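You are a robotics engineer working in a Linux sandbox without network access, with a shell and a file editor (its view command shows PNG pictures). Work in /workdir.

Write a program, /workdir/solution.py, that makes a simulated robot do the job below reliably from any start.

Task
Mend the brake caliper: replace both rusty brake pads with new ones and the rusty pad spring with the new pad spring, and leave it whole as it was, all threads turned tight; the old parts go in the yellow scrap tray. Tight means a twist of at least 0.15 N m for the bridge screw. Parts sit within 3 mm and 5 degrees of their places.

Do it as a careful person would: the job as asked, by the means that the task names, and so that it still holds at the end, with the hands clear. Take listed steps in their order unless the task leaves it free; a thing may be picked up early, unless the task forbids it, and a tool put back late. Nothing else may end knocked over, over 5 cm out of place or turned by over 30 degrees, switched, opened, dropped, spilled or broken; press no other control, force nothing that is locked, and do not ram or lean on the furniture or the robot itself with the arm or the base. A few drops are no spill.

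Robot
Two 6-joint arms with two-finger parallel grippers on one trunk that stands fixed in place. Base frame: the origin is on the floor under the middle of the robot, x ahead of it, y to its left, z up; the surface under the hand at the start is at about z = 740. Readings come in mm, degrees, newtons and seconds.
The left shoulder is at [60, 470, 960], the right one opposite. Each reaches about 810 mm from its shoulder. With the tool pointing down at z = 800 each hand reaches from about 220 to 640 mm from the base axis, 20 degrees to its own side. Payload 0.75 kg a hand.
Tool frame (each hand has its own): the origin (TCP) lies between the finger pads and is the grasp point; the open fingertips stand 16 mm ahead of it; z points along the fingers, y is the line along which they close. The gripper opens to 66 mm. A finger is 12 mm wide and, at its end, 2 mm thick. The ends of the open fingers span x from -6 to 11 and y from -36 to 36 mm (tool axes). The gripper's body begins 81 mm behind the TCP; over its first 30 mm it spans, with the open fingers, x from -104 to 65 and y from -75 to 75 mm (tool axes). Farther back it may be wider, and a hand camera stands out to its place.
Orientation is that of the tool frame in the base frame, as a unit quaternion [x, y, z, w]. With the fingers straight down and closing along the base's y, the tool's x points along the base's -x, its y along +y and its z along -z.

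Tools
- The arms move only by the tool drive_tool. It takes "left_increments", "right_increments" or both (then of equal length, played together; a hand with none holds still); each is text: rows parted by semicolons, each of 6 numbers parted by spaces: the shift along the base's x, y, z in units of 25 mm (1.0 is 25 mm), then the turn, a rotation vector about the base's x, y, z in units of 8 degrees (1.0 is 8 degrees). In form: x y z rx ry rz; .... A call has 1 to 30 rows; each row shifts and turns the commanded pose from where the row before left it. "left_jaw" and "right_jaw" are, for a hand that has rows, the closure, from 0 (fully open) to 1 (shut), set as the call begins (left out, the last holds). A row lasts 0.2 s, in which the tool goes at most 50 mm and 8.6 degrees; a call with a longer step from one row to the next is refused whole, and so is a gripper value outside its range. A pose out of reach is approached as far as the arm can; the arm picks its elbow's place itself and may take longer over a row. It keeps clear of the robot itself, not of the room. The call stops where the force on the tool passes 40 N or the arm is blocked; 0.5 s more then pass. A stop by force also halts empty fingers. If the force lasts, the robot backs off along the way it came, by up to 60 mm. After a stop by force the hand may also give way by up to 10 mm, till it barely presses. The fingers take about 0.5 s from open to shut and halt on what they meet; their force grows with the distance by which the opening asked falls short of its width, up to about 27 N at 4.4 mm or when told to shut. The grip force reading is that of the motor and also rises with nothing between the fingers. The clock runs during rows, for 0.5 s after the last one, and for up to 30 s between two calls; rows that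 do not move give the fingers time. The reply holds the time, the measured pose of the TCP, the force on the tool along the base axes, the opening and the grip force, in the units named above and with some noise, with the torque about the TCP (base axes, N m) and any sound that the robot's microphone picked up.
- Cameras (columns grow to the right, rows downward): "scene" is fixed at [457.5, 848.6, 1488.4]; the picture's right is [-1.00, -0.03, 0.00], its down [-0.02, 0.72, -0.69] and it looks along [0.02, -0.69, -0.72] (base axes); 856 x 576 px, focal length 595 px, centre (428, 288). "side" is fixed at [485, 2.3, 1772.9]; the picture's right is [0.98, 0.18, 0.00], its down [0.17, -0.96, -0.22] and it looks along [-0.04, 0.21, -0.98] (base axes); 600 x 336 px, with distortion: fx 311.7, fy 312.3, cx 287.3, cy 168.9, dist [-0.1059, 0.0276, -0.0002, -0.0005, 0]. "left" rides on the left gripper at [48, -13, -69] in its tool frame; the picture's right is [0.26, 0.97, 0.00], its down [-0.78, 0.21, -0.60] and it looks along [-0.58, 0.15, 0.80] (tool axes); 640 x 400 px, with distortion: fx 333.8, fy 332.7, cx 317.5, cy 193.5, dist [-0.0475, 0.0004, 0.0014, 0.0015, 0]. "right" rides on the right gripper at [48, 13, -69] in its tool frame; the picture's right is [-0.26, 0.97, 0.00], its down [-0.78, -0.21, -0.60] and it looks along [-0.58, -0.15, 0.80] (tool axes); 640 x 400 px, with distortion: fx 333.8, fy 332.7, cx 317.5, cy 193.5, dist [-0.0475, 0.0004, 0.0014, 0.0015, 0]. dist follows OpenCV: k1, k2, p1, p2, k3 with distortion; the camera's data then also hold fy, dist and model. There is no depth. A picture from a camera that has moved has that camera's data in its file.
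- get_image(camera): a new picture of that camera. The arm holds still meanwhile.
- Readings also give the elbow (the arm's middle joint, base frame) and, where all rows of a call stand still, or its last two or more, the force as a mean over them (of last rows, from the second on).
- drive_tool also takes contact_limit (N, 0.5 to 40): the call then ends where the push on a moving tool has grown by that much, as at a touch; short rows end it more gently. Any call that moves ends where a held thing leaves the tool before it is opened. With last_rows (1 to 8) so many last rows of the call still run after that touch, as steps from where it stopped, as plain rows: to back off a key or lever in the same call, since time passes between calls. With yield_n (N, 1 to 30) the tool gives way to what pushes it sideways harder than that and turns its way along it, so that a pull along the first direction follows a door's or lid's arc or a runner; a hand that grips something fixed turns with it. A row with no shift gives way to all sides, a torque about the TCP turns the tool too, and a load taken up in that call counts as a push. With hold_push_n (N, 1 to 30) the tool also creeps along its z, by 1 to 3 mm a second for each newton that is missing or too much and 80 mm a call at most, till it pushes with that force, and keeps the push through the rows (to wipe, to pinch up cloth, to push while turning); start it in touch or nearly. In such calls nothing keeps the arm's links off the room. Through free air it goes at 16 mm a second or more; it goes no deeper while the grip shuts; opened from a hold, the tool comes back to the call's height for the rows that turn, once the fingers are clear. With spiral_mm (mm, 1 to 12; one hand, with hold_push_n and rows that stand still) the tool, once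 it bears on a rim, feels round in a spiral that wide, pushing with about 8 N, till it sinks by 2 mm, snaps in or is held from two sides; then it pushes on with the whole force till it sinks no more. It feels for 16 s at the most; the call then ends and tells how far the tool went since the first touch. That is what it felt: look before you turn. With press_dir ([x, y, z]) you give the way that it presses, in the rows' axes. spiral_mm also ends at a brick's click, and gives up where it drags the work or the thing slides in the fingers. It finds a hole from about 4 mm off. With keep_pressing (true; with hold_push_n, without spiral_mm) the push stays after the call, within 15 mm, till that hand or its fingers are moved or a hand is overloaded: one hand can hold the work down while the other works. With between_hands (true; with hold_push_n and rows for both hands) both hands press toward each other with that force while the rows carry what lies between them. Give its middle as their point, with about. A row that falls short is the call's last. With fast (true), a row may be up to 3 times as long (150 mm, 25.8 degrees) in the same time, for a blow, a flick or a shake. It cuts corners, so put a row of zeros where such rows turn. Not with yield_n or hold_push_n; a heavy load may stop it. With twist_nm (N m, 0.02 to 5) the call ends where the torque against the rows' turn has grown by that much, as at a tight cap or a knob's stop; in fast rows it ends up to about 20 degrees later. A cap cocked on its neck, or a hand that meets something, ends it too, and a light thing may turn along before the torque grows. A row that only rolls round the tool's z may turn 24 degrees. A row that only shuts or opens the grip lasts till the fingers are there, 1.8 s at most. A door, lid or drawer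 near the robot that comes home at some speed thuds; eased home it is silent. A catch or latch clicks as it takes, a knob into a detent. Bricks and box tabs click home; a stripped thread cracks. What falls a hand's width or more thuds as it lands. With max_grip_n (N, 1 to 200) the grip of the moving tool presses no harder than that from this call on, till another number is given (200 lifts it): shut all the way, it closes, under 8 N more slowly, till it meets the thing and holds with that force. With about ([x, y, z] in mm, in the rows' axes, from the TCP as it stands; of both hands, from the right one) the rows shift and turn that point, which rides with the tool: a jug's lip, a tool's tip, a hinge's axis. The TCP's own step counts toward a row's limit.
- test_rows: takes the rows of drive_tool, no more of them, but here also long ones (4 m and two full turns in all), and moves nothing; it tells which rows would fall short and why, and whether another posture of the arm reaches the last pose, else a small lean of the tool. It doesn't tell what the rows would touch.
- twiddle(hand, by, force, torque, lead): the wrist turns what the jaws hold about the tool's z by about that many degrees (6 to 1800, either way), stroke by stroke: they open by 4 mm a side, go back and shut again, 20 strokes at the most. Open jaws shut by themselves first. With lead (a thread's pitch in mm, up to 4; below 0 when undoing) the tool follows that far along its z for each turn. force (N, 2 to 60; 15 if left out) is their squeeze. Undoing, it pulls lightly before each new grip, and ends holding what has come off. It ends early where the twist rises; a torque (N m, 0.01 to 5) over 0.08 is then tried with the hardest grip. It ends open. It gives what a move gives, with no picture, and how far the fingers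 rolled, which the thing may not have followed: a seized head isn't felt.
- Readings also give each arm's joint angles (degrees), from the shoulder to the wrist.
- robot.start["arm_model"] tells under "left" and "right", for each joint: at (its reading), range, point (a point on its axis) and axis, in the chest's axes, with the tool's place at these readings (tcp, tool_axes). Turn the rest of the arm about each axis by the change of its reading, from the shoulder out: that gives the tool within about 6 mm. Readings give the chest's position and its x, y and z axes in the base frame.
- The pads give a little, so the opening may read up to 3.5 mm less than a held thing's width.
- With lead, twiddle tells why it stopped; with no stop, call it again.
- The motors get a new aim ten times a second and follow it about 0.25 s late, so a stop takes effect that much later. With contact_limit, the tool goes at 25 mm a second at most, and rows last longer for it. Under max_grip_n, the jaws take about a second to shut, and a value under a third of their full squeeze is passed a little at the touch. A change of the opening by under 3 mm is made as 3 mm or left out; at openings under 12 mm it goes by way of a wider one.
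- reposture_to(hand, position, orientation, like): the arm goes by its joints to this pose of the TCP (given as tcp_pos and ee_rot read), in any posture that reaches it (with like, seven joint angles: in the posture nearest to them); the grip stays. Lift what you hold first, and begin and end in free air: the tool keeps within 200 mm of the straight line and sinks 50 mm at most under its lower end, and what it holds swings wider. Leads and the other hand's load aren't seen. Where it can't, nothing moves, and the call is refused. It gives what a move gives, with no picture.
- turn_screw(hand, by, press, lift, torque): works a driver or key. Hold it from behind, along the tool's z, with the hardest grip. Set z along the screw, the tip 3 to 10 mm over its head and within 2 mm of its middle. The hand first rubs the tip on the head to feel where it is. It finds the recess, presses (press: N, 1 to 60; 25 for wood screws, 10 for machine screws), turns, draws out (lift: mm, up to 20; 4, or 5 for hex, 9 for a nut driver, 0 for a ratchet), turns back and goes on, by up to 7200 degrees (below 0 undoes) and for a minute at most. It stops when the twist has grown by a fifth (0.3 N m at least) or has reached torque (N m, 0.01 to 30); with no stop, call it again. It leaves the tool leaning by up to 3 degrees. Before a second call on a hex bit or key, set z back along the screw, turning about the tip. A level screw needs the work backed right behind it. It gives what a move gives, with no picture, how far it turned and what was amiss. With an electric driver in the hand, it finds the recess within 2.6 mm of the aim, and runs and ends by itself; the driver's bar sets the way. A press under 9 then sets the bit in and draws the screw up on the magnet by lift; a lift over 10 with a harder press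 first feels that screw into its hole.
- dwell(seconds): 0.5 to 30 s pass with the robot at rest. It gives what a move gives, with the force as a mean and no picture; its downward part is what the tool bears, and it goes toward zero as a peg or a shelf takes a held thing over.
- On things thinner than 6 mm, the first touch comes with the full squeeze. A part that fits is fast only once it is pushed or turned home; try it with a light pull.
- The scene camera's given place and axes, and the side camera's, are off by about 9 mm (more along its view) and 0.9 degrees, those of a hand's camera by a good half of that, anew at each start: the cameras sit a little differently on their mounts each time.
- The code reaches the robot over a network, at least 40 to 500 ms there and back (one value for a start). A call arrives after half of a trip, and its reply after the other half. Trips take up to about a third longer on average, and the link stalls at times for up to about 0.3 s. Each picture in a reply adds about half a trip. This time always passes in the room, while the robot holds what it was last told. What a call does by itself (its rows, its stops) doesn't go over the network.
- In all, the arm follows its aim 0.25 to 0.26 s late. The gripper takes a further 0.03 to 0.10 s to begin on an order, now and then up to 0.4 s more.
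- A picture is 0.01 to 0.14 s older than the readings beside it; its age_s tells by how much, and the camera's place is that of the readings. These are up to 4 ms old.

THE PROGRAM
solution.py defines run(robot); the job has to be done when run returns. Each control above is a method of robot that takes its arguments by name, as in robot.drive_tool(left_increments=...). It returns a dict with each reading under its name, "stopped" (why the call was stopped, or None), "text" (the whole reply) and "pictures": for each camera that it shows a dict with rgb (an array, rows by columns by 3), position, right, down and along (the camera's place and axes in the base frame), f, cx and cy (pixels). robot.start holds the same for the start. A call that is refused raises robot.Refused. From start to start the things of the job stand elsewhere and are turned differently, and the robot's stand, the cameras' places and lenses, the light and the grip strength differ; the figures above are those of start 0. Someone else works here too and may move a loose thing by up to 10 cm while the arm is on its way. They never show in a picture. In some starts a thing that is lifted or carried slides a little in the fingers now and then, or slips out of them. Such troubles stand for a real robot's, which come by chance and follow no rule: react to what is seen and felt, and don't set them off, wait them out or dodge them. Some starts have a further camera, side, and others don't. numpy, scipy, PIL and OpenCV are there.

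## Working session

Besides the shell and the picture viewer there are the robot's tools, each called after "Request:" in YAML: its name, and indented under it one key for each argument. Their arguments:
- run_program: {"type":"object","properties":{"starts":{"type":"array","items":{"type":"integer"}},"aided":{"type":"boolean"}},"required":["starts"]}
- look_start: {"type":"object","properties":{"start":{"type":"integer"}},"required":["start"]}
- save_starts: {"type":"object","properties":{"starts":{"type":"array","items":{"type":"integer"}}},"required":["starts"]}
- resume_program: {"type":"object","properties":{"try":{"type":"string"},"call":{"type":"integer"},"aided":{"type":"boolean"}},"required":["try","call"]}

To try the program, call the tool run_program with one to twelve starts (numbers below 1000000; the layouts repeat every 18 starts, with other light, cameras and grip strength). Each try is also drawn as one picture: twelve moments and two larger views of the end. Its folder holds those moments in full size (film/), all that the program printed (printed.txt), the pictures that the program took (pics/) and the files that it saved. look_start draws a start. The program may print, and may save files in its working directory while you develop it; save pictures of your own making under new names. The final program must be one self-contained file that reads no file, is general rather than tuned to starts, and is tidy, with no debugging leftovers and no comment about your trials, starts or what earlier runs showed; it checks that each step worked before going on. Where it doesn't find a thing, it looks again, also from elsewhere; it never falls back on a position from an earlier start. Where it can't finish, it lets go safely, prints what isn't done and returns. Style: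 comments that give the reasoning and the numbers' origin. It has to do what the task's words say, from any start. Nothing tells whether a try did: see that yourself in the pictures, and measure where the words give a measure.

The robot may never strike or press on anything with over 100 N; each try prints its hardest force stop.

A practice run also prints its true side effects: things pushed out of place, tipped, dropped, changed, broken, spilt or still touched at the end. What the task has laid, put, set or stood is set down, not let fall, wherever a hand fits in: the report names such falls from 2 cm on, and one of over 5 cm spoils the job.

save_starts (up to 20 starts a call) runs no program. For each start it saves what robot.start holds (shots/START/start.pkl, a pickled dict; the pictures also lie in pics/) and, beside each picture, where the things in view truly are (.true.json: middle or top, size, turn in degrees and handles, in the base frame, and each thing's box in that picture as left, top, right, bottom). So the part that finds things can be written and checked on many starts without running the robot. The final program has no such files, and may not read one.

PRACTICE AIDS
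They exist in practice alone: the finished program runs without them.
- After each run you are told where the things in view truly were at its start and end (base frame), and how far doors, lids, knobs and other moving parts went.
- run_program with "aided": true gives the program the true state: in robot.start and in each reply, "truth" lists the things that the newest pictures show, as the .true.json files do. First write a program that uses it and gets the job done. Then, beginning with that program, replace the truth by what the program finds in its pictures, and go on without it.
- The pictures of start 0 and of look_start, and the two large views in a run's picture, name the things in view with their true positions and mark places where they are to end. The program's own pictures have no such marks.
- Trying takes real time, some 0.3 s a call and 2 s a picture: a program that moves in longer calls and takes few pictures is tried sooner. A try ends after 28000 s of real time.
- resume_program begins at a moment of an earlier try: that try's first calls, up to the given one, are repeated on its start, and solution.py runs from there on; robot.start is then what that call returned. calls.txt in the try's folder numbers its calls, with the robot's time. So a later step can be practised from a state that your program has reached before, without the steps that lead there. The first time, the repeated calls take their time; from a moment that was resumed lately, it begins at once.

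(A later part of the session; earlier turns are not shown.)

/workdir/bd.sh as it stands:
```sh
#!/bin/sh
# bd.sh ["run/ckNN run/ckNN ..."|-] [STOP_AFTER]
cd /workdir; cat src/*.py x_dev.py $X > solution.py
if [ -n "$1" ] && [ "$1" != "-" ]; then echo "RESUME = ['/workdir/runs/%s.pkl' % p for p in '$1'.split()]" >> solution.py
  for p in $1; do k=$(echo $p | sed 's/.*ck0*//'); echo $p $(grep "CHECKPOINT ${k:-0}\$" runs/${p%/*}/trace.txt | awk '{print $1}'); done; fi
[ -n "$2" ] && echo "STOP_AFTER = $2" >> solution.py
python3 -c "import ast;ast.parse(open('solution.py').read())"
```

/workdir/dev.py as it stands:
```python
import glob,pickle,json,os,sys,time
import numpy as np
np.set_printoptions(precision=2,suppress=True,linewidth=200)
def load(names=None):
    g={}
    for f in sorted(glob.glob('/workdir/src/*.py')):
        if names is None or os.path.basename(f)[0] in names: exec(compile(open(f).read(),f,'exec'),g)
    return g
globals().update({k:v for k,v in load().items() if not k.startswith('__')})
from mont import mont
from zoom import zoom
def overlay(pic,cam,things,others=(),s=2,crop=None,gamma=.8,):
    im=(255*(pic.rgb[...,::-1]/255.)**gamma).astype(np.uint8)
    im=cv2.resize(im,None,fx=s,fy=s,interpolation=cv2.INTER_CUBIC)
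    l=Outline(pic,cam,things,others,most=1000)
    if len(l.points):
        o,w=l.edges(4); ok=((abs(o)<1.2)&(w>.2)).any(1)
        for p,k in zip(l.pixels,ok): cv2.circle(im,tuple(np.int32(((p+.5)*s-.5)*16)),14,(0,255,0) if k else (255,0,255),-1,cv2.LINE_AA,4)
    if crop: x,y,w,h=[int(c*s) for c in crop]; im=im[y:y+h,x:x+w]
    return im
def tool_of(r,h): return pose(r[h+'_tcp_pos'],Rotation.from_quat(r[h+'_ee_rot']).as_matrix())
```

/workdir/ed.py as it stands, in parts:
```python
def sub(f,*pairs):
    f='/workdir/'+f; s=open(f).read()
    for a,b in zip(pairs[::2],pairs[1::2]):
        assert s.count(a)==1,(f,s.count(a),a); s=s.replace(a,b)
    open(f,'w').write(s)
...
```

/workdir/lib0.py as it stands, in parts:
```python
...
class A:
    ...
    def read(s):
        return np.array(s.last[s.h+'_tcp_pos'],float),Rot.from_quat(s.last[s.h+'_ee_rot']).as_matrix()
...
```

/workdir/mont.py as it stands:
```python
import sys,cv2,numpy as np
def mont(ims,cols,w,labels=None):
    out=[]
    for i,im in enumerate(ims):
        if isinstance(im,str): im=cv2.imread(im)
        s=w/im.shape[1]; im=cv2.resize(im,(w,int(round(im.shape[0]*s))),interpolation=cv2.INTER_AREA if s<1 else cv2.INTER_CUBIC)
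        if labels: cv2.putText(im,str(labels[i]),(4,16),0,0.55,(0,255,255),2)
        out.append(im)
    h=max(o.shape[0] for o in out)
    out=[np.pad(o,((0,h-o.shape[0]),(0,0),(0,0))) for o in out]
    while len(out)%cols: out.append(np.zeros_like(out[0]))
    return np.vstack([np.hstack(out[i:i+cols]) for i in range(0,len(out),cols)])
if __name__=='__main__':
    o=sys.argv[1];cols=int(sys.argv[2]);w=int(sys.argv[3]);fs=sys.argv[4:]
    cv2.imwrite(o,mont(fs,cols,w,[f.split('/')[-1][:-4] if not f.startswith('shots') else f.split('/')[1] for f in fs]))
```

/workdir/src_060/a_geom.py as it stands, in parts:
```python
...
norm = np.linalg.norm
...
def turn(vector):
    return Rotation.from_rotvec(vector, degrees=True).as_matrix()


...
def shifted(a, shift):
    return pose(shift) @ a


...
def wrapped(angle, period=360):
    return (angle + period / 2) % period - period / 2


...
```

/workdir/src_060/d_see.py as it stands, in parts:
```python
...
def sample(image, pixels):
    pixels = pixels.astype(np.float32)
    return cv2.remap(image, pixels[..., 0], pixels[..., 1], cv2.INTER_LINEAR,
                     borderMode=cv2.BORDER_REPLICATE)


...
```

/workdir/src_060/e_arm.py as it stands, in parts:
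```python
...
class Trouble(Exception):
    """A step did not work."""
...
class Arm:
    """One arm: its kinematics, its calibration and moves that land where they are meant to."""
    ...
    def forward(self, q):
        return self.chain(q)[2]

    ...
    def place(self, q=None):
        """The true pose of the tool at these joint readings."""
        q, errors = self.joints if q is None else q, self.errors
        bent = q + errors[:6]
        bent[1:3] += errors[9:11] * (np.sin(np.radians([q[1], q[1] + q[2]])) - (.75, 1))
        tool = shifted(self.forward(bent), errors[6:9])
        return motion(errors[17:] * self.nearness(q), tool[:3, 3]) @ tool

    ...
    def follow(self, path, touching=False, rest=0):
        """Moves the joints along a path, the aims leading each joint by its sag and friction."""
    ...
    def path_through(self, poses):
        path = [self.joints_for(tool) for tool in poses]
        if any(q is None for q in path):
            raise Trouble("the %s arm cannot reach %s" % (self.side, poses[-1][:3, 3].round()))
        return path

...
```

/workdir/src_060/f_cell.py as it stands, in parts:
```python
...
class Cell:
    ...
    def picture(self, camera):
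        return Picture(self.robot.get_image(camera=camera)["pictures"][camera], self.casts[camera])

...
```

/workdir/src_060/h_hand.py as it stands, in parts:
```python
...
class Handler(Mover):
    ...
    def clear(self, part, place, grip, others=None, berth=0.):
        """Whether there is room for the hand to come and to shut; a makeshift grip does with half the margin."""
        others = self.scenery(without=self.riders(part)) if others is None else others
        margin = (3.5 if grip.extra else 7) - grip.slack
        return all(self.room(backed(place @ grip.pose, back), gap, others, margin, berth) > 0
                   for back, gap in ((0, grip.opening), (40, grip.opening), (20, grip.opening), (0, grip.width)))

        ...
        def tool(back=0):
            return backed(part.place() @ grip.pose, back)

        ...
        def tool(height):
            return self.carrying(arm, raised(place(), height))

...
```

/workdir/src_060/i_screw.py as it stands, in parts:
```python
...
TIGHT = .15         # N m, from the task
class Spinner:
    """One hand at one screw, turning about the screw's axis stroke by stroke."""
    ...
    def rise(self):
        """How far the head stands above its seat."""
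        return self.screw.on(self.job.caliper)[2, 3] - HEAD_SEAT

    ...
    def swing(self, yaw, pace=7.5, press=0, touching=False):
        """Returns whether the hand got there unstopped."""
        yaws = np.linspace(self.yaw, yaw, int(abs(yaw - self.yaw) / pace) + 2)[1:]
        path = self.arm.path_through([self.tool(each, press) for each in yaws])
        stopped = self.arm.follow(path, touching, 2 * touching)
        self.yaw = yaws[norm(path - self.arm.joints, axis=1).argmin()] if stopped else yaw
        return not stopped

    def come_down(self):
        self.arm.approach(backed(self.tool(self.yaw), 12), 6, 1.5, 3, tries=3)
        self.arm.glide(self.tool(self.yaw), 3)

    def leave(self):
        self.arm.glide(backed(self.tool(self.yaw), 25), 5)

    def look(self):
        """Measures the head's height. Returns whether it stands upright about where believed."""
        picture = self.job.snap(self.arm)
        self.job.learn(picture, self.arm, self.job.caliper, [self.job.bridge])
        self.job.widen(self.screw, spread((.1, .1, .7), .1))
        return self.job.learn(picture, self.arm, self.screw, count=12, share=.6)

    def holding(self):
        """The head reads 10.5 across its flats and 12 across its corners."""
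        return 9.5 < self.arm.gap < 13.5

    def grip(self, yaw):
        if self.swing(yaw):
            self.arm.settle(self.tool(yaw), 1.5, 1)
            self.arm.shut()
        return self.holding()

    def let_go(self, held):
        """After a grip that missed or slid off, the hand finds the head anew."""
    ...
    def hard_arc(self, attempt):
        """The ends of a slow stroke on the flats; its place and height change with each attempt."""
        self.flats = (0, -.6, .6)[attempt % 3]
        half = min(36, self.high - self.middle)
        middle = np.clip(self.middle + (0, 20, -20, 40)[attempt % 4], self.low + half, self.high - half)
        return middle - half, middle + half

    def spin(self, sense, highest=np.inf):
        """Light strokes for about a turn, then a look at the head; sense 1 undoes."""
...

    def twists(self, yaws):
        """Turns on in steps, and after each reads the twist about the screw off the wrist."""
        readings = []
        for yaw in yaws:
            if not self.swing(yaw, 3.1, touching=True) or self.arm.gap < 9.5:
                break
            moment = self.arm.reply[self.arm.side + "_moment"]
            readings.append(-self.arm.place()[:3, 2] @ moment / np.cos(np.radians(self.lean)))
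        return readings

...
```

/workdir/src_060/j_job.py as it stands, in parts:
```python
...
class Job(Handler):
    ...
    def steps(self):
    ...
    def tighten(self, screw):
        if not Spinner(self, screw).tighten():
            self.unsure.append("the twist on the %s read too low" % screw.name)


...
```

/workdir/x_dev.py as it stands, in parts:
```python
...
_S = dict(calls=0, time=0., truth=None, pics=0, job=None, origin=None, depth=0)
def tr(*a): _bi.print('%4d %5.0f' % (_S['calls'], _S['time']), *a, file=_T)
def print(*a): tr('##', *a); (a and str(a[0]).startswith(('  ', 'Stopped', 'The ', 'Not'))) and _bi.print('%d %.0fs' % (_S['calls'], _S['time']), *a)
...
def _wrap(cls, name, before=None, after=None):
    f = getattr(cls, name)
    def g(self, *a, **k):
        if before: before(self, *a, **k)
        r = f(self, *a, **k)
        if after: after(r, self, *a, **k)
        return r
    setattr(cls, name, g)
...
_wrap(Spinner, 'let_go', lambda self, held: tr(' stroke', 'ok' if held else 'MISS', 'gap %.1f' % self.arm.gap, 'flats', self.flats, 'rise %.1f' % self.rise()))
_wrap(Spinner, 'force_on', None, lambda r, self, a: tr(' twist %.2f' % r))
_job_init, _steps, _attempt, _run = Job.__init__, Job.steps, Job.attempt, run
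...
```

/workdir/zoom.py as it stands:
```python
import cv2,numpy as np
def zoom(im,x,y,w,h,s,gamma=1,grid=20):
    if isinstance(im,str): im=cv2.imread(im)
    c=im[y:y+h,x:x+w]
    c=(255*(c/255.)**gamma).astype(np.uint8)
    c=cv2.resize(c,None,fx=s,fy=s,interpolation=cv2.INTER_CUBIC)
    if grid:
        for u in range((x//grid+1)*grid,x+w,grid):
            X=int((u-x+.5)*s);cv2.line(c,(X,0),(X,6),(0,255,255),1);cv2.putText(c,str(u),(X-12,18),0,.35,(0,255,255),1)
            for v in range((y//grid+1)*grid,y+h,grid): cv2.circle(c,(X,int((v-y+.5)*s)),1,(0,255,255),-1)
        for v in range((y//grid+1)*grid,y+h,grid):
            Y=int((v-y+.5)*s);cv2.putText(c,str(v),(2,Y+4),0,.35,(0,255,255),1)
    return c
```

```bash
cd /workdir && python3 - <<'E'
import pickle,glob,numpy as np
allp=[]
for f in sorted(glob.glob('runs/064_*/tq.pkl')):
    L=pickle.load(open(f,'rb'))
    dry=np.array([l['m'] for l in L if l['name']=='dry']); T=[l for l in L if l['name']=='tight']
    idle=dry.mean()
    print(f.split('/')[1],'idle %.3f sd between %.3f within %.3f'%(idle,dry.mean(1).std(),dry.std(1).mean()), 'first-vs-rest',(dry[:,0].mean()-dry[:,1:].mean()).round(3))
    print('   ',*['%d:%d'%(l['y'],round(100*(np.mean(l['m'])-idle))) for l in T])
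    print('   lag',*['%.1f'%((l['aim']-l['q'])[5]) for l in T], '| dry %.2f'%np.mean([(l['aim']-l['q'])[5] for l in L if l['name']=='dry']))
    allp+=[(l['y'],np.mean(l['m'])-idle,(l['aim']-l['q'])[5]) for l in T]
a=np.array(allp)
for lo in range(-40,-104,-4):
    s=(a[:,0]<=lo)&(a[:,0]>lo-4)
    if s.any(): print(lo-1.5,s.sum(),a[s,1].mean().round(3),a[s,2].mean().round(2))
E
```

```text
064_start112 idle 0.021 sd between 0.017 within 0.018 first-vs-rest 0.002
    -38:-1 -41:0 -44:1 -47:1 -50:2 -52:1 -55:3 -58:0 -61:2 -64:0 -67:1 -70:1 -73:4 -76:3 -79:3 -82:4 -84:8 -87:7 -89:6 -91:7 -93:7 -95:12 -96:10 -97:5
   lag 0.2 0.1 0.2 0.1 0.0 0.5 0.3 0.4 0.4 0.5 0.2 0.5 0.4 0.5 0.5 0.3 0.2 0.4 0.4 0.4 0.7 0.5 0.5 0.7 | dry 0.27
064_start125 idle 0.008 sd between 0.021 within 0.014 first-vs-rest 0.001
    -40:-1 -43:3 -46:6 -48:8 -51:1 -54:0 -57:7 -59:3 -63:5 -65:5 -68:5 -71:3 -74:4 -77:6 -80:3 -83:4 -85:8 -87:8 -90:6 -92:12 -94:12 -96:14 -97:17 -98:12
   lag 0.1 0.1 0.0 0.6 0.4 0.3 0.4 0.7 0.2 0.3 0.3 0.3 0.5 0.5 0.6 0.4 0.5 0.7 0.5 0.9 0.6 0.6 0.8 0.7 | dry 0.24
064_start126 idle 0.017 sd between 0.030 within 0.018 first-vs-rest 0.001
    -32:7 -34:-4 -37:4 -40:1 -42:-3 -45:8 -48:7 -51:6 -54:-4 -57:6 -60:6 -63:-3 -66:-4 -69:5 -72:0 -75:0 -78:4 -81:5 -84:6 -86:3 -89:10 -92:12 -94:8 -96:11
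   lag 0.2 0.1 0.4 0.3 0.4 0.4 0.2 0.4 0.2 0.2 0.1 0.3 -0.0 0.2 0.2 0.4 0.5 0.2 0.4 0.4 0.4 0.6 0.7 1.0 | dry 0.20
064_start127 idle -0.001 sd between 0.029 within 0.015 first-vs-rest 0.002
    -25:4 -28:3 -31:0 -34:0 -37:2 -40:2 -43:4 -46:2 -49:1 -52:3 -55:1 -58:2 -61:1 -64:0 -67:0 -70:9 -73:2 -76:10 -79:1 -82:2 -84:12 -87:10 -90:10 -92:16
   lag 0.3 0.2 0.1 0.1 0.3 0.6 0.4 0.3 0.4 0.1 0.4 0.2 0.0 0.6 0.2 0.2 0.2 0.2 0.6 0.2 0.4 0.4 0.4 1.1 | dry 0.20
064_start132 idle 0.030 sd between 0.024 within 0.018 first-vs-rest 0.005
    -39:7 -41:4 -44:0 -47:1 -50:4 -53:6 -56:-4 -59:6 -62:8 -65:-1 -68:-4 -70:5 -74:-2 -77:4 -79:5 -82:8 -84:2 -86:0 -89:5 -92:9 -94:12 -96:17 -96:6 -97:17
   lag 0.1 0.3 0.3 0.5 0.2 0.5 0.1 0.2 0.2 0.3 0.3 0.6 0.2 0.2 0.2 0.6 0.5 0.6 0.6 0.5 0.9 0.8 0.6 0.7 | dry 0.15
064_start156 idle 0.009 sd between 0.021 within 0.015 first-vs-rest -0.005
    -16:-3 -19:-1 -22:5 -25:0 -28:1 -31:3 -33:-3 -36:-4 -39:6 -42:4 -46:4 -48:1 -51:1 -54:0 -57:1 -60:1 -63:1 -66:3 -69:3 -72:2 -75:2 -78:1 -81:5 -84:6
   lag 0.4 0.1 0.2 0.3 0.0 0.5 0.4 0.3 0.5 0.3 0.1 0.5 0.1 0.1 0.2 0.3 0.2 0.3 0.2 0.2 0.3 0.3 0.3 0.2 | dry 0.14
-41.5 9 0.015 0.28
-45.5 8 0.029 0.24
-49.5 9 0.035 0.31
-53.5 8 0.011 0.29
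-57.5 8 0.026 0.3
-61.5 8 0.027 0.22
-65.5 8 0.005 0.28
-69.5 8 0.034 0.32
-73.5 8 0.015 0.31
-77.5 9 0.04 0.38
-81.5 7 0.046 0.38
-85.5 11 0.063 0.44
-89.5 6 0.072 0.46
-93.5 9 0.112 0.71
-97.5 9 0.121 0.71
```

```bash
cd /workdir && cat > x_tq.py <<'E'

def _yaw(job, s):
    p = s.screw.place()[:3, 3]
    for cam in (s.arm.side, 'scene'):
        job.picture(cam)
        ts = [t for t in _S['truth'] if t['name'] == 'bridge screw' and norm(np.array(t['centre'][:2]) - p[:2]) < 40]
        if ts: return ts[0]['yaw']
    return np.nan
class _Fast:
    def __init__(s, r): s._r = r
    def __getattr__(s, n): return getattr(s._r, n)
    def drive_tool(s, **k):
        key = [x for x in k if x.endswith('increments')][0]
        rows = np.array([[float(v) for v in r.split()] for r in k[key].split(';')])
        k[key] = ';'.join(' '.join('%.6f' % v for v in rows[i:i + 3].sum(0)) for i in range(0, len(rows), 3))
        return s._r.drive_tool(fast=True, **k)
def _exp(job, screw):
    s = Spinner(job, screw); s.come_down(); s.look(); arm = s.arm; robot = arm.robot
    def plain(a, b, pace=3.1, press=0): return s.turn(b, pace, press)
    def stepped(a, b): return s.twists(np.linspace(a, b, 13)[1:])
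    def fast(a, b):
        arm.robot = _Fast(robot)
        try: s.turn(b, 7.9)
        finally: arm.robot = robot
    def wiggle(a, b):
        yaws = np.linspace(a, b, 60) + 4 * (np.arange(60) % 4 == 1) + 4 * (np.arange(60) % 4 == 2)
        arm.follow(arm.path_through([s.tool(y) for y in yaws]), True); s.yaw = b
    def shake(a, b):
        yaws = np.linspace(a, b, 30)
        arm.follow(arm.path_through([shifted(s.tool(y), s.tool(y)[:3, 1] * 8 * (-1) ** (k // 2) * (k < 28)) for k, y in enumerate(yaws)]), True); s.yaw = b
    def creep(a, b): s.turn(b, .6)
    def stroke(f, a, b):
        if s.grip(a): f(a, b)
        ok = s.holding(); s.let_go(ok); y = _yaw(job, s); return y, '%d%s' % (-y, '' if ok else '!')
    y, out = -90, []
    for name, f, flats in (('plain', plain, 0), ('fast', fast, 0), ('wiggle', wiggle, 0), ('shake', shake, 0), ('creep', creep, 0), ('deep', plain, -1.5), ('step', stepped, 0), ('high', plain, 1), ('press', lambda a, b: plain(a, b, 3.1, 6), 0)):
        s.flats = 0
        for k in range(8):
            if y > -96: break
            y, _ = stroke(plain, -36 + 10 * (k % 3), 10 + 10 * (k % 3))
        if y > -88: y, _ = stroke(plain, 40, 40 - (y + 93))
        s.flats = flats; res = ['%d>' % -y]
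        for k in range(4):
            lo, hi = s.hard_arc(k); s.flats = flats
            y, t = stroke(f, hi, lo); res.append(t)
        out.append(name + ' ' + ' '.join(res))
    print('  ', s.arm.side, s.lean, ' | '.join(out))
    s.leave()
Job.steps = lambda self: (_S.update(k=0), [('survey', self.survey), ('exp', lambda: _exp(self, self.screws[1])), ('exp', lambda: _exp(self, self.screws[0]))])[1]
E
X=x_tq.py ./bd.sh
```

```text
(no output)
```

Request:
run_program:
  starts: [132,112,156,123,122]
  aided: true

```text
start 132: the program ran to its end; ended at 1944 s after 1121 calls; force stops 0; side effects: none; picture: runs/065_start132/film.png
truly, at the start (base frame, mm): new brake pad middle [498.0, -210.0, 776.0], turned -90.0 degrees; new brake pad middle [552.0, -210.0, 776.0], turned -90.0 degrees; new pad spring middle [417.0, -237.0, 746.0], turned 118.0 degrees; pad bridge middle [475.0, 50.0, 844.0], turned -90.0 degrees; bridge screw middle [475.0, 106.0, 843.0], turned -90.0 degrees; bridge screw middle [475.0, -6.0, 843.0], turned -90.0 degrees; rusty brake pad middle [456.0, 50.0, 816.0], turned -90.0 degrees; rusty brake pad middle [494.0, 50.0, 816.0], turned 90.0 degrees; rusty pad spring middle [475.0, 50.0, 836.0], turned -90.0 degrees; scrap top [485.0, 330.0, 744.0], turned -88.0 degrees; green t-handle hex key middle [320.0, -264.0, 800.0], turned -180.0 degrees; yellow scrap tray middle [485.0, 330.0, 760.0], turned -88.0 degrees; caliper leaflet middle [699.0, 202.0, 873.0], turned -87.0 degrees
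truly, at the end (base frame, mm): new brake pad middle [498.0, -210.0, 776.0], turned -90.0 degrees; new brake pad middle [552.0, -210.0, 776.0], turned -90.0 degrees; new pad spring middle [417.0, -237.0, 746.0], turned 118.0 degrees; pad bridge middle [475.0, 50.0, 844.0], turned -90.0 degrees; bridge screw middle [475.0, 106.0, 843.0], turned -98.0 degrees; bridge screw middle [475.0, -6.0, 843.0], turned -97.0 degrees; rusty brake pad middle [456.0, 50.0, 816.0], turned -90.0 degrees; rusty brake pad middle [494.0, 50.0, 816.0], turned 90.0 degrees; rusty pad spring middle [475.0, 50.0, 836.0], turned -90.0 degrees; scrap top [485.0, 330.0, 744.0], turned -88.0 degrees; green t-handle hex key middle [320.0, -264.0, 800.0], turned -180.0 degrees; yellow scrap tray middle [485.0, 330.0, 760.0], turned -88.0 degrees
582 1012s    left 20 plain 90> 94 94! 95 96 | fast 85> 94 95 96 96! | wiggle 86> 95 95! 96 95 | shake 95> 96 97 97 98 | creep 84> 94 97 99 101 | deep 83> 90 96 96 97 | step 85> 96 96 97 97! | high 83> 95 95! 95! 95! | press 95> 96 97 97 97
1117 1932s    left 0 plain 90> 96 99! 100 101 | fast 86> 95 96 96 96 | wiggle 85> 96 96 96 96 | shake 84> 93 94 95 96 | creep 84> 96 99 101 103 | deep 86> 96 96 97 98 | step 84> 96 97 99 100 | high 86> 96 96 97 98 | press 87> 95 96 97 98
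1119 1935s The caliper is mended.
calls 1121 pics 158 sim 1944s real 899s cpu 37s

start 112: the program ran to its end; ended at 2204 s after 1141 calls; force stops 0; side effects: none; picture: runs/065_start112/film.png
truly, at the start (base frame, mm): new brake pad middle [498.0, -210.0, 776.0], turned -90.0 degrees; new brake pad middle [552.0, -210.0, 776.0], turned -90.0 degrees; new pad spring middle [430.0, -100.0, 746.0], turned 155.0 degrees; pad bridge middle [475.0, 50.0, 844.0], turned -90.0 degrees; bridge screw middle [475.0, 106.0, 843.0], turned -90.0 degrees; bridge screw middle [475.0, -6.0, 843.0], turned -90.0 degrees; rusty brake pad middle [456.0, 50.0, 816.0], turned -90.0 degrees; rusty brake pad middle [494.0, 50.0, 816.0], turned 90.0 degrees; rusty pad spring middle [475.0, 50.0, 836.0], turned -90.0 degrees; scrap top [485.0, 330.0, 744.0], turned -88.0 degrees; green t-handle hex key middle [320.0, -264.0, 800.0], turned -180.0 degrees; yellow scrap tray middle [485.0, 330.0, 760.0], turned -88.0 degrees
truly, at the end (base frame, mm): new brake pad middle [498.0, -210.0, 776.0], turned -90.0 degrees; new brake pad middle [552.0, -210.0, 776.0], turned -90.0 degrees; new pad spring middle [430.0, -100.0, 746.0], turned 155.0 degrees; pad bridge middle [475.0, 50.0, 844.0], turned -90.0 degrees; bridge screw middle [475.0, 106.0, 843.0], turned -97.0 degrees; bridge screw middle [475.0, -6.0, 843.0], turned -96.0 degrees; rusty brake pad middle [456.0, 50.0, 816.0], turned -90.0 degrees; rusty brake pad middle [494.0, 50.0, 816.0], turned 90.0 degrees; rusty pad spring middle [475.0, 50.0, 836.0], turned -90.0 degrees; scrap top [485.0, 330.0, 744.0], turned -88.0 degrees; green t-handle hex key middle [320.0, -264.0, 800.0], turned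 -180.0 degrees; yellow scrap tray middle [485.0, 330.0, 760.0], turned -88.0 degrees
638 1222s    right 25 plain 90> 95! 95! 96 96! | fast 95> 95 96 95 96 | wiggle 85> 94 94! 94 95 | shake 95> 95! 95! 92! 93 | creep 93> 95 102 101! 102 | deep 80> 94 95 95 96 | step 95> 95 96 97 98 | high 86> 95! 95! 95! 95! | press 95> 95 96 96 96
1137 2191s    left 0 plain 90> 95 95 95 96 | fast 82> 93 95 95! 95 | wiggle 95> 96 95 95 95 | shake 95> 96 96 97 97 | creep 82> 95 97 99 100 | deep 79> 96 97 97 98 | step 71> 95 96 97 98 | high 83> 95 95 95 96 | press 83> 96 96 96 97
1139 2195s The caliper is mended.
calls 1141 pics 152 sim 2204s real 982s cpu 39s

start 156: the program ran to its end; ended at 1988 s after 1130 calls; force stops 0; side effects: none; picture: runs/065_start156/film.png
truly, at the start (base frame, mm): new brake pad middle [498.0, -310.0, 776.0], turned -90.0 degrees; new brake pad middle [552.0, -310.0, 776.0], turned -90.0 degrees; new pad spring middle [389.0, -192.0, 746.0], turned 111.0 degrees; pad bridge middle [475.0, -50.0, 844.0], turned -90.0 degrees; bridge screw middle [475.0, 6.0, 843.0], turned -90.0 degrees; bridge screw middle [475.0, -106.0, 843.0], turned -90.0 degrees; rusty brake pad middle [456.0, -50.0, 816.0], turned -90.0 degrees; rusty brake pad middle [494.0, -50.0, 816.0], turned 90.0 degrees; rusty pad spring middle [475.0, -50.0, 836.0], turned -90.0 degrees; scrap top [485.0, 230.0, 744.0], turned -88.0 degrees; green t-handle hex key middle [320.0, -364.0, 800.0], turned -180.0 degrees; yellow scrap tray middle [485.0, 230.0, 760.0], turned -88.0 degrees
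truly, at the end (base frame, mm): new brake pad middle [498.0, -310.0, 776.0], turned -90.0 degrees; new brake pad middle [552.0, -310.0, 776.0], turned -90.0 degrees; new pad spring middle [389.0, -192.0, 746.0], turned 111.0 degrees; pad bridge middle [475.0, -50.0, 844.0], turned -90.0 degrees; bridge screw middle [475.0, 6.0, 843.0], turned -97.0 degrees; bridge screw middle [475.0, -106.0, 843.0], turned -98.0 degrees; rusty brake pad middle [456.0, -50.0, 816.0], turned -90.0 degrees; rusty brake pad middle [494.0, -50.0, 816.0], turned 90.0 degrees; rusty pad spring middle [475.0, -50.0, 836.0], turned -90.0 degrees; scrap top [485.0, 230.0, 744.0], turned -88.0 degrees; green t-handle hex key middle [320.0, -364.0, 800.0], turned -180.0 degrees; yellow scrap tray middle [485.0, 230.0, 760.0], turned -88.0 degrees
588 1052s    left 25 plain 90> 96 97 97 98 | fast 83> 94 97 97 97 | wiggle 86> 96 95 97 94 | shake 94> 95 96 96 97 | creep 84> 96 98 98! 100 | deep 75> 91 99 102 103 | step 85> 96 97 99 99 | high 84> 96 96 96 96 | press 84> 96 96 97 97
1126 1976s    right 0 plain 90> 97 97 98 99 | fast 93> 97 97 97 97! | wiggle 93> 96 97 96 97 | shake 93> 96 97 98 98 | creep 93> 98 101 103 104 | deep 93> 97 98 98 99 | step 93> 98 99 100 101 | high 91> 97 97 97! 98 | press 93> 94 96! 97 98
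1128 1979s The caliper is mended.
calls 1130 pics 155 sim 1988s real 968s cpu 38s

start 123: the program ran to its end; ended at 2074 s after 1209 calls; force stops 2, the hardest at 40 N; side effects: none; picture: runs/065_start123/film.png
truly, at the start (base frame, mm): new brake pad middle [548.0, -160.0, 776.0], turned -90.0 degrees; new brake pad middle [602.0, -160.0, 776.0], turned -90.0 degrees; new pad spring middle [456.0, -286.0, 746.0], turned 57.0 degrees; pad bridge middle [525.0, 100.0, 844.0], turned -90.0 degrees; bridge screw middle [525.0, 156.0, 843.0], turned -90.0 degrees; bridge screw middle [525.0, 44.0, 843.0], turned -90.0 degrees; rusty brake pad middle [506.0, 100.0, 816.0], turned -90.0 degrees; rusty brake pad middle [543.0, 100.0, 816.0], turned 90.0 degrees; rusty pad spring middle [525.0, 100.0, 836.0], turned -90.0 degrees; scrap top [535.0, 380.0, 744.0], turned -88.0 degrees; green t-handle hex key middle [370.0, -214.0, 800.0], turned -180.0 degrees; yellow scrap tray middle [535.0, 380.0, 760.0], turned -88.0 degrees
truly, at the end (base frame, mm): new brake pad middle [548.0, -160.0, 776.0], turned -90.0 degrees; new brake pad middle [602.0, -160.0, 776.0], turned -90.0 degrees; new pad spring middle [456.0, -286.0, 746.0], turned 57.0 degrees; pad bridge middle [525.0, 100.0, 844.0], turned -90.0 degrees; bridge screw middle [525.0, 156.0, 843.0], turned -98.0 degrees; bridge screw middle [525.0, 44.0, 843.0], turned -96.0 degrees; rusty brake pad middle [506.0, 100.0, 816.0], turned -90.0 degrees; rusty brake pad middle [543.0, 100.0, 816.0], turned 90.0 degrees; rusty pad spring middle [525.0, 100.0, 836.0], turned -90.0 degrees; scrap top [535.0, 380.0, 744.0], turned -88.0 degrees; green t-handle hex key middle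 [370.0, -214.0, 800.0], turned -180.0 degrees; yellow scrap tray middle [535.0, 380.0, 760.0], turned -88.0 degrees
651 1087s    left 25 plain 90> 96 96 97 98 | fast 65> 95 96 96! 96 | wiggle 73> 96 95 97! 96 | shake 77> 85! 86 94! 94 | creep 94> 98 99 99! 99 | deep 73> 96 96 97 97 | step 84> 96 96 98 99 | high 83> 96 96 97 96! | press 84> 95 96 96 96!
1205 2062s    left 0 plain 90> 96 97 98 99 | fast 84> 96 96 97 97 | wiggle 84> 85! 96 95 96 | shake 83> 96 96 97! 98 | creep 87> 98 100 102 104 | deep 98> 99 99 100 100 | step 84> 96 97 99 101 | high 84> 96 97 97 98 | press 86> 95 96 97 98
1207 2065s The caliper is mended.
calls 1209 pics 163 sim 2074s real 965s cpu 41s

start 122: the program ran to its end; ended at 2380 s after 1291 calls; force stops 0; side effects: none; picture: runs/065_start122/film.png
truly, at the start (base frame, mm): new brake pad middle [548.0, -360.0, 776.0], turned -90.0 degrees; new brake pad middle [602.0, -360.0, 776.0], turned -90.0 degrees; new pad spring middle [347.0, -152.0, 746.0], turned -110.0 degrees; pad bridge middle [525.0, -100.0, 844.0], turned -90.0 degrees; bridge screw middle [525.0, -44.0, 843.0], turned -90.0 degrees; bridge screw middle [525.0, -156.0, 843.0], turned -90.0 degrees; rusty brake pad middle [506.0, -100.0, 816.0], turned -90.0 degrees; rusty brake pad middle [544.0, -100.0, 816.0], turned 90.0 degrees; rusty pad spring middle [525.0, -100.0, 836.0], turned -90.0 degrees; scrap top [535.0, 180.0, 744.0], turned -88.0 degrees; green t-handle hex key middle [370.0, -414.0, 800.0], turned -180.0 degrees; yellow scrap tray middle [535.0, 180.0, 760.0], turned -88.0 degrees
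truly, at the end (base frame, mm): new brake pad middle [548.0, -360.0, 776.0], turned -90.0 degrees; new brake pad middle [602.0, -360.0, 776.0], turned -90.0 degrees; new pad spring middle [347.0, -152.0, 746.0], turned -110.0 degrees; pad bridge middle [525.0, -100.0, 844.0], turned -90.0 degrees; bridge screw middle [525.0, -44.0, 843.0], turned -96.0 degrees; bridge screw middle [525.0, -156.0, 843.0], turned -99.0 degrees; rusty brake pad middle [506.0, -100.0, 816.0], turned -90.0 degrees; rusty brake pad middle [544.0, -100.0, 816.0], turned 90.0 degrees; rusty pad spring middle [525.0, -100.0, 836.0], turned -90.0 degrees; scrap top [535.0, 180.0, 744.0], turned -88.0 degrees; green t-handle hex key middle [370.0, -414.0, 800.0], turned -180.0 degrees
590 1132s    right 25 plain 90> 95 96 97 97 | fast 91> 95 97 97 97 | wiggle 90> 96 97 96 97 | shake 90> 95 95! 96 97 | creep 91> 97 99 100 101 | deep 80> 95 96 96 97 | step 91> 97 98 99 100 | high 81> 96! 97 97 97 | press 91> 96 96 97 97
1287 2367s    right 0 plain 90> 96 97 98 99 | fast 90> 97 97 97 98 | wiggle 90> 104! 104 103! 103 | shake 96> 97 97 98 99 | creep 89> 97 99 102 104 | deep 98> 99 99 100 101 | step 90> 98 99 101 102 | high 84> 96 101! 102 102 | press 90> 95 97 98 99
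1288 2369s The caliper is mended.
calls 1291 pics 181 sim 2380s real 1078s cpu 43s
```

```bash
cd /workdir && cat > t_phase.py <<'E'
import sys,pickle,glob
from dev import *
for run in sorted(glob.glob('runs/064_*'))[:4]+sorted(glob.glob('runs/065_*')):
    st=pickle.load(open(run+'/start.pkl','rb'))
    class R: start=st
    A={s:Arm(R,s) for s in('left','right')};seq=[];out=[]
    for e in pickle.load(open(run+'/fits.pkl','rb'))['drv']:
        if e['touching'] and 2<=len(e['aims'])<=3 and not e['held'] and e['gap']<14:
            T=A[e['side']].forward(e['q']); seq.append((np.degrees(np.arctan2(T[1,1],T[0,1])),e['gap'],-T[:3,2]@e['M']))
        elif seq:
            s=np.array(seq);seq=[]
            if len(s)==12:
                y=np.radians(s[2:,0]*6); X=np.c_[np.cos(y),np.sin(y),np.ones(10)]
                c=np.linalg.lstsq(X,s[2:,1],rcond=None)[0]
                out.append('%.1f(%.2f)'%(np.degrees(np.arctan2(c[1],c[0]))/6%60,np.hypot(*c[:2])))
                last=s
    print(run[5:],*out)
    print('     ',*['%.0f:%.1f:%.0f'%(a,b,100*c) for a,b,c in last])
E
python3 t_phase.py
```

```text
064_start112 56.1(0.66) 55.3(0.68) 54.6(0.67) 52.9(0.72) 52.4(0.71) 52.0(0.67) 51.6(0.67) 51.7(0.66)
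      125:11.9:14 118:12.1:11 112:12.1:10 106:12.0:9 99:11.8:4 93:11.4:-1 87:10.9:-5 82:10.8:3 77:10.9:23 71:11.3:19 64:11.8:14 58:12.0:16
064_start125 51.8(0.73) 50.0(0.76) 49.9(0.73) 47.1(0.73) 47.3(0.69) 45.1(0.73) 45.3(0.69) 43.6(0.69)
      121:11.5:21 115:12.2:21 109:12.2:13 102:12.2:5 96:12.2:2 90:11.8:2 84:11.2:-2 78:10.9:-8 73:10.9:20 67:11.2:20 61:11.5:20 55:11.8:15
064_start126 46.8(0.61) 46.6(0.71) 43.1(0.69) 40.4(0.68) 40.8(0.60) 38.2(0.69) 38.4(0.66) 37.5(0.69)
      129:10.5:4 124:10.5:25 118:10.8:30 112:11.5:32 105:11.8:27 99:11.8:13 93:11.8:11 86:11.5:2 80:11.2:7 74:10.8:-6 69:10.5:4 64:10.5:27
064_start127 51.8(0.62) 52.0(0.62) 49.1(0.67) 48.1(0.68) 46.1(0.68) 45.2(0.65) 45.1(0.65) 43.0(0.57)
      -164:10.4:1 -169:10.7:24 -175:11.1:20 179:11.5:20 172:11.8:18 166:11.8:9 160:11.8:8 153:11.8:-2 147:11.5:-4 141:11.1:-7 136:10.7:1 131:10.7:23
065_start112 56.2(0.69) 55.2(0.67) 53.8(0.67) 53.7(0.64) 5.1(0.72) 58.7(0.65) 58.0(0.67) 55.9(0.68)
      122:12.2:9 116:12.2:9 110:12.1:1 103:11.8:-0 97:11.3:-7 91:10.9:-5 86:10.7:11 80:11.0:15 74:11.4:15 68:11.8:10 62:12.0:9 56:12.1:6
065_start122 58.9(0.66) 58.3(0.65) 56.2(0.61) 55.8(0.67) 57.0(0.66) 56.6(0.62) 54.5(0.65) 53.8(0.70)
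      -160:10.8:16 -166:11.3:18 -172:11.7:17 -178:12.0:16 176:12.2:10 169:12.0:3 163:11.7:4 157:11.5:-3 151:11.0:-3 145:10.8:0 140:10.8:14 134:11.0:18
065_start123 57.0(0.72) 52.3(0.69) 52.1(0.67) 49.7(0.64) 53.1(0.67) 51.6(0.67) 49.1(0.75) 48.4(0.71)
      126:11.4:19 120:12.0:16 114:12.1:13 108:12.2:9 101:12.1:3 95:11.8:5 89:11.4:-4 83:10.9:-6 78:10.7:12 72:11.1:20 66:11.4:15 60:12.0:16
065_start132 1.3(0.66) 56.6(0.68) 56.2(0.67) 59.3(0.73) 56.4(0.66) 55.7(0.68) 53.7(0.68)
      123:12.0:15 116:12.1:13 110:12.1:7 104:12.0:7 98:11.6:4 92:11.1:0 86:10.8:3 81:10.8:13 75:11.2:22 69:11.6:13 63:12.0:14 57:12.1:10
065_start156 2.9(0.73) 58.2(0.55) 56.2(0.65) 55.8(0.68) 48.8(0.70) 47.5(0.65) 45.5(0.65) 44.6(0.66)
      -163:10.6:4 -168:10.9:22 -174:11.2:19 -180:11.5:15 174:11.8:14 168:12.0:13 162:12.0:12 155:11.8:2 149:11.5:-3 143:11.2:-2 137:10.6:-2 132:10.6:14
```

```bash
cd /workdir && cat ed.py; grep -n "def wrapped" -A4 src/a_geom.py; python3 - <<'E'
from ed import *
s=open('src/i_screw.py').read()
i=s.index('    def twists(self, yaws):')
s=s[:i]+'''    def sample(self, yaws, pace):
        """Turns on in steps. Returns the yaws reached, the openings, and the twists about the screw."""
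        readings = []
        for yaw in yaws:
            if not self.swing(yaw, pace, touching=True) or self.arm.gap < 9.5:
                break
            moment = self.arm.reply[self.arm.side + "_moment"]
            readings.append((yaw, self.arm.gap, -self.arm.place()[:3, 2] @ moment / np.cos(np.radians(self.lean))))
        return np.reshape(readings, (-1, 3)).T

    def force_on(self, attempt):
        """A slow, hard stroke. If the head stands fast, returns the yaw of its flats and the twist it bore.

        The fingers then ride over its corners: their opening swells by 1.4 mm every 60 degrees,
        and the twist is at its peak just past a flat. A dry run shows the wrist's own friction."""
        last, first = self.hard_arc(attempt)
        self.swing(first)
        _, _, idle = self.sample(np.linspace(first, last, 7)[1:], 3.1)
        yaws, gaps, twists = self.sample(np.linspace(first, last, 13)[1:] if self.grip(first) else [], .8)
        self.let_go(self.holding())
        if len(idle) < 6 or len(yaws) < 12:
            return None
        wave = 2 * np.mean((gaps[2:].mean() - gaps[2:]) * np.exp(6j * np.radians(yaws[2:])))
        flat = np.degrees(np.angle(wave)) / 6
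        peak = abs((flat - yaws) % 60 - 8) < 6
        return (flat, twists[peak].mean() - idle.mean()) if abs(wave) > .45 else None

    def tighten(self):
        """Returns the twist that the head bears in the end; single readings scatter by 0.03 N m.

        A weak grip gives little more than is asked. But a slow stroke works the head on by a degree
        or two, each worth about 0.007 N m, so the strokes go on until it has given another 8."""
        self.come_down()
        self.look()
        strokes = []
        for attempt in range(40):
            if not strokes:
                self.spin(-1)
            if strokes or self.rise() < 1:
                strokes += filter(None, [self.force_on(attempt)])
            # The head may still have been running home early in the first of them.
            if len(strokes) == 16 or (len(strokes) > 3 and wrapped(strokes[1][0] - strokes[-1][0], 60) > 8):
                self.leave()
                return np.mean([twist for _, twist in strokes])
        raise Trouble("the %s does not go down its thread" % self.screw.name)
'''
s=s.replace("self.flats = (0, -.6, .6)[attempt % 3]","self.flats = (-.6, 0, -1.2)[attempt % 3]")
open('src/i_screw.py','w').write(s)
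sub('src/j_job.py','''        if not Spinner(self, screw).tighten():
            self.unsure.append("the twist on the %s read too low" % screw.name)''','''        twist = Spinner(self, screw).tighten()
        print("  the %s bears %.2f N m" % (screw.name, twist))
        if twist < TIGHT:
            self.unsure.append("the twist on the %s read too low" % screw.name)''')
sub('x_dev.py',"tr(' twist %.2f' % r)","tr(' twist', r and '%.1f %.2f' % r)")
E
cat > x_tq.py <<'E'

def _yaw(job, s):
    p = s.screw.place()[:3, 3]
    for cam in (s.arm.side, 'scene'):
        job.picture(cam)
        ts = [t for t in _S['truth'] if t['name'] == 'bridge screw' and norm(np.array(t['centre'][:2]) - p[:2]) < 40]
        if ts: return ts[0]['yaw']
    return np.nan
_O = []
_wrap(Spinner, 'force_on', None, lambda r, s, a: _O.append('%d' % -_yaw(s.job, s) + ('/%.0f/%.0f' % (r[0], 100 * r[1]) if r else '!')))
def _exp(job, screw):
    s = Spinner(job, screw); s.come_down(); s.look()
    for k in range(2):
        lo, hi = s.hard_arc(k); s.let_go(s.grip(lo) and s.turn(hi, 2.5))
    s.leave(); t0 = _S['time']
    job.tighten(screw); print('  ', s.arm.side, s.lean, '%.0fs' % (_S['time'] - t0), *_O); _O.clear()
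Job.steps = lambda self: (_S.update(k=0), [('survey', self.survey), ('exp', lambda: _exp(self, self.screws[1])), ('exp', lambda: _exp(self, self.screws[0]))])[1]
E
X=x_tq.py ./bd.sh
```

```text
def sub(f,*pairs):
    f='/workdir/'+f; s=open(f).read()
    for a,b in zip(pairs[::2],pairs[1::2]):
        assert s.count(a)==1,(f,s.count(a),a); s=s.replace(a,b)
    open(f,'w').write(s)
def between(f,a,b,new):
    f='/workdir/'+f; s=open(f).read(); assert s.count(a)==1,(f,s.count(a),a); i=s.index(a); j=s.index(b,i) if b else len(s); open(f,'w').write(s[:i]+new+s[j:])
100:def wrapped(angle, period=360):
101-    return (angle + period / 2) % period - period / 2
102-
103-
104-def spread(mm, degrees):
```

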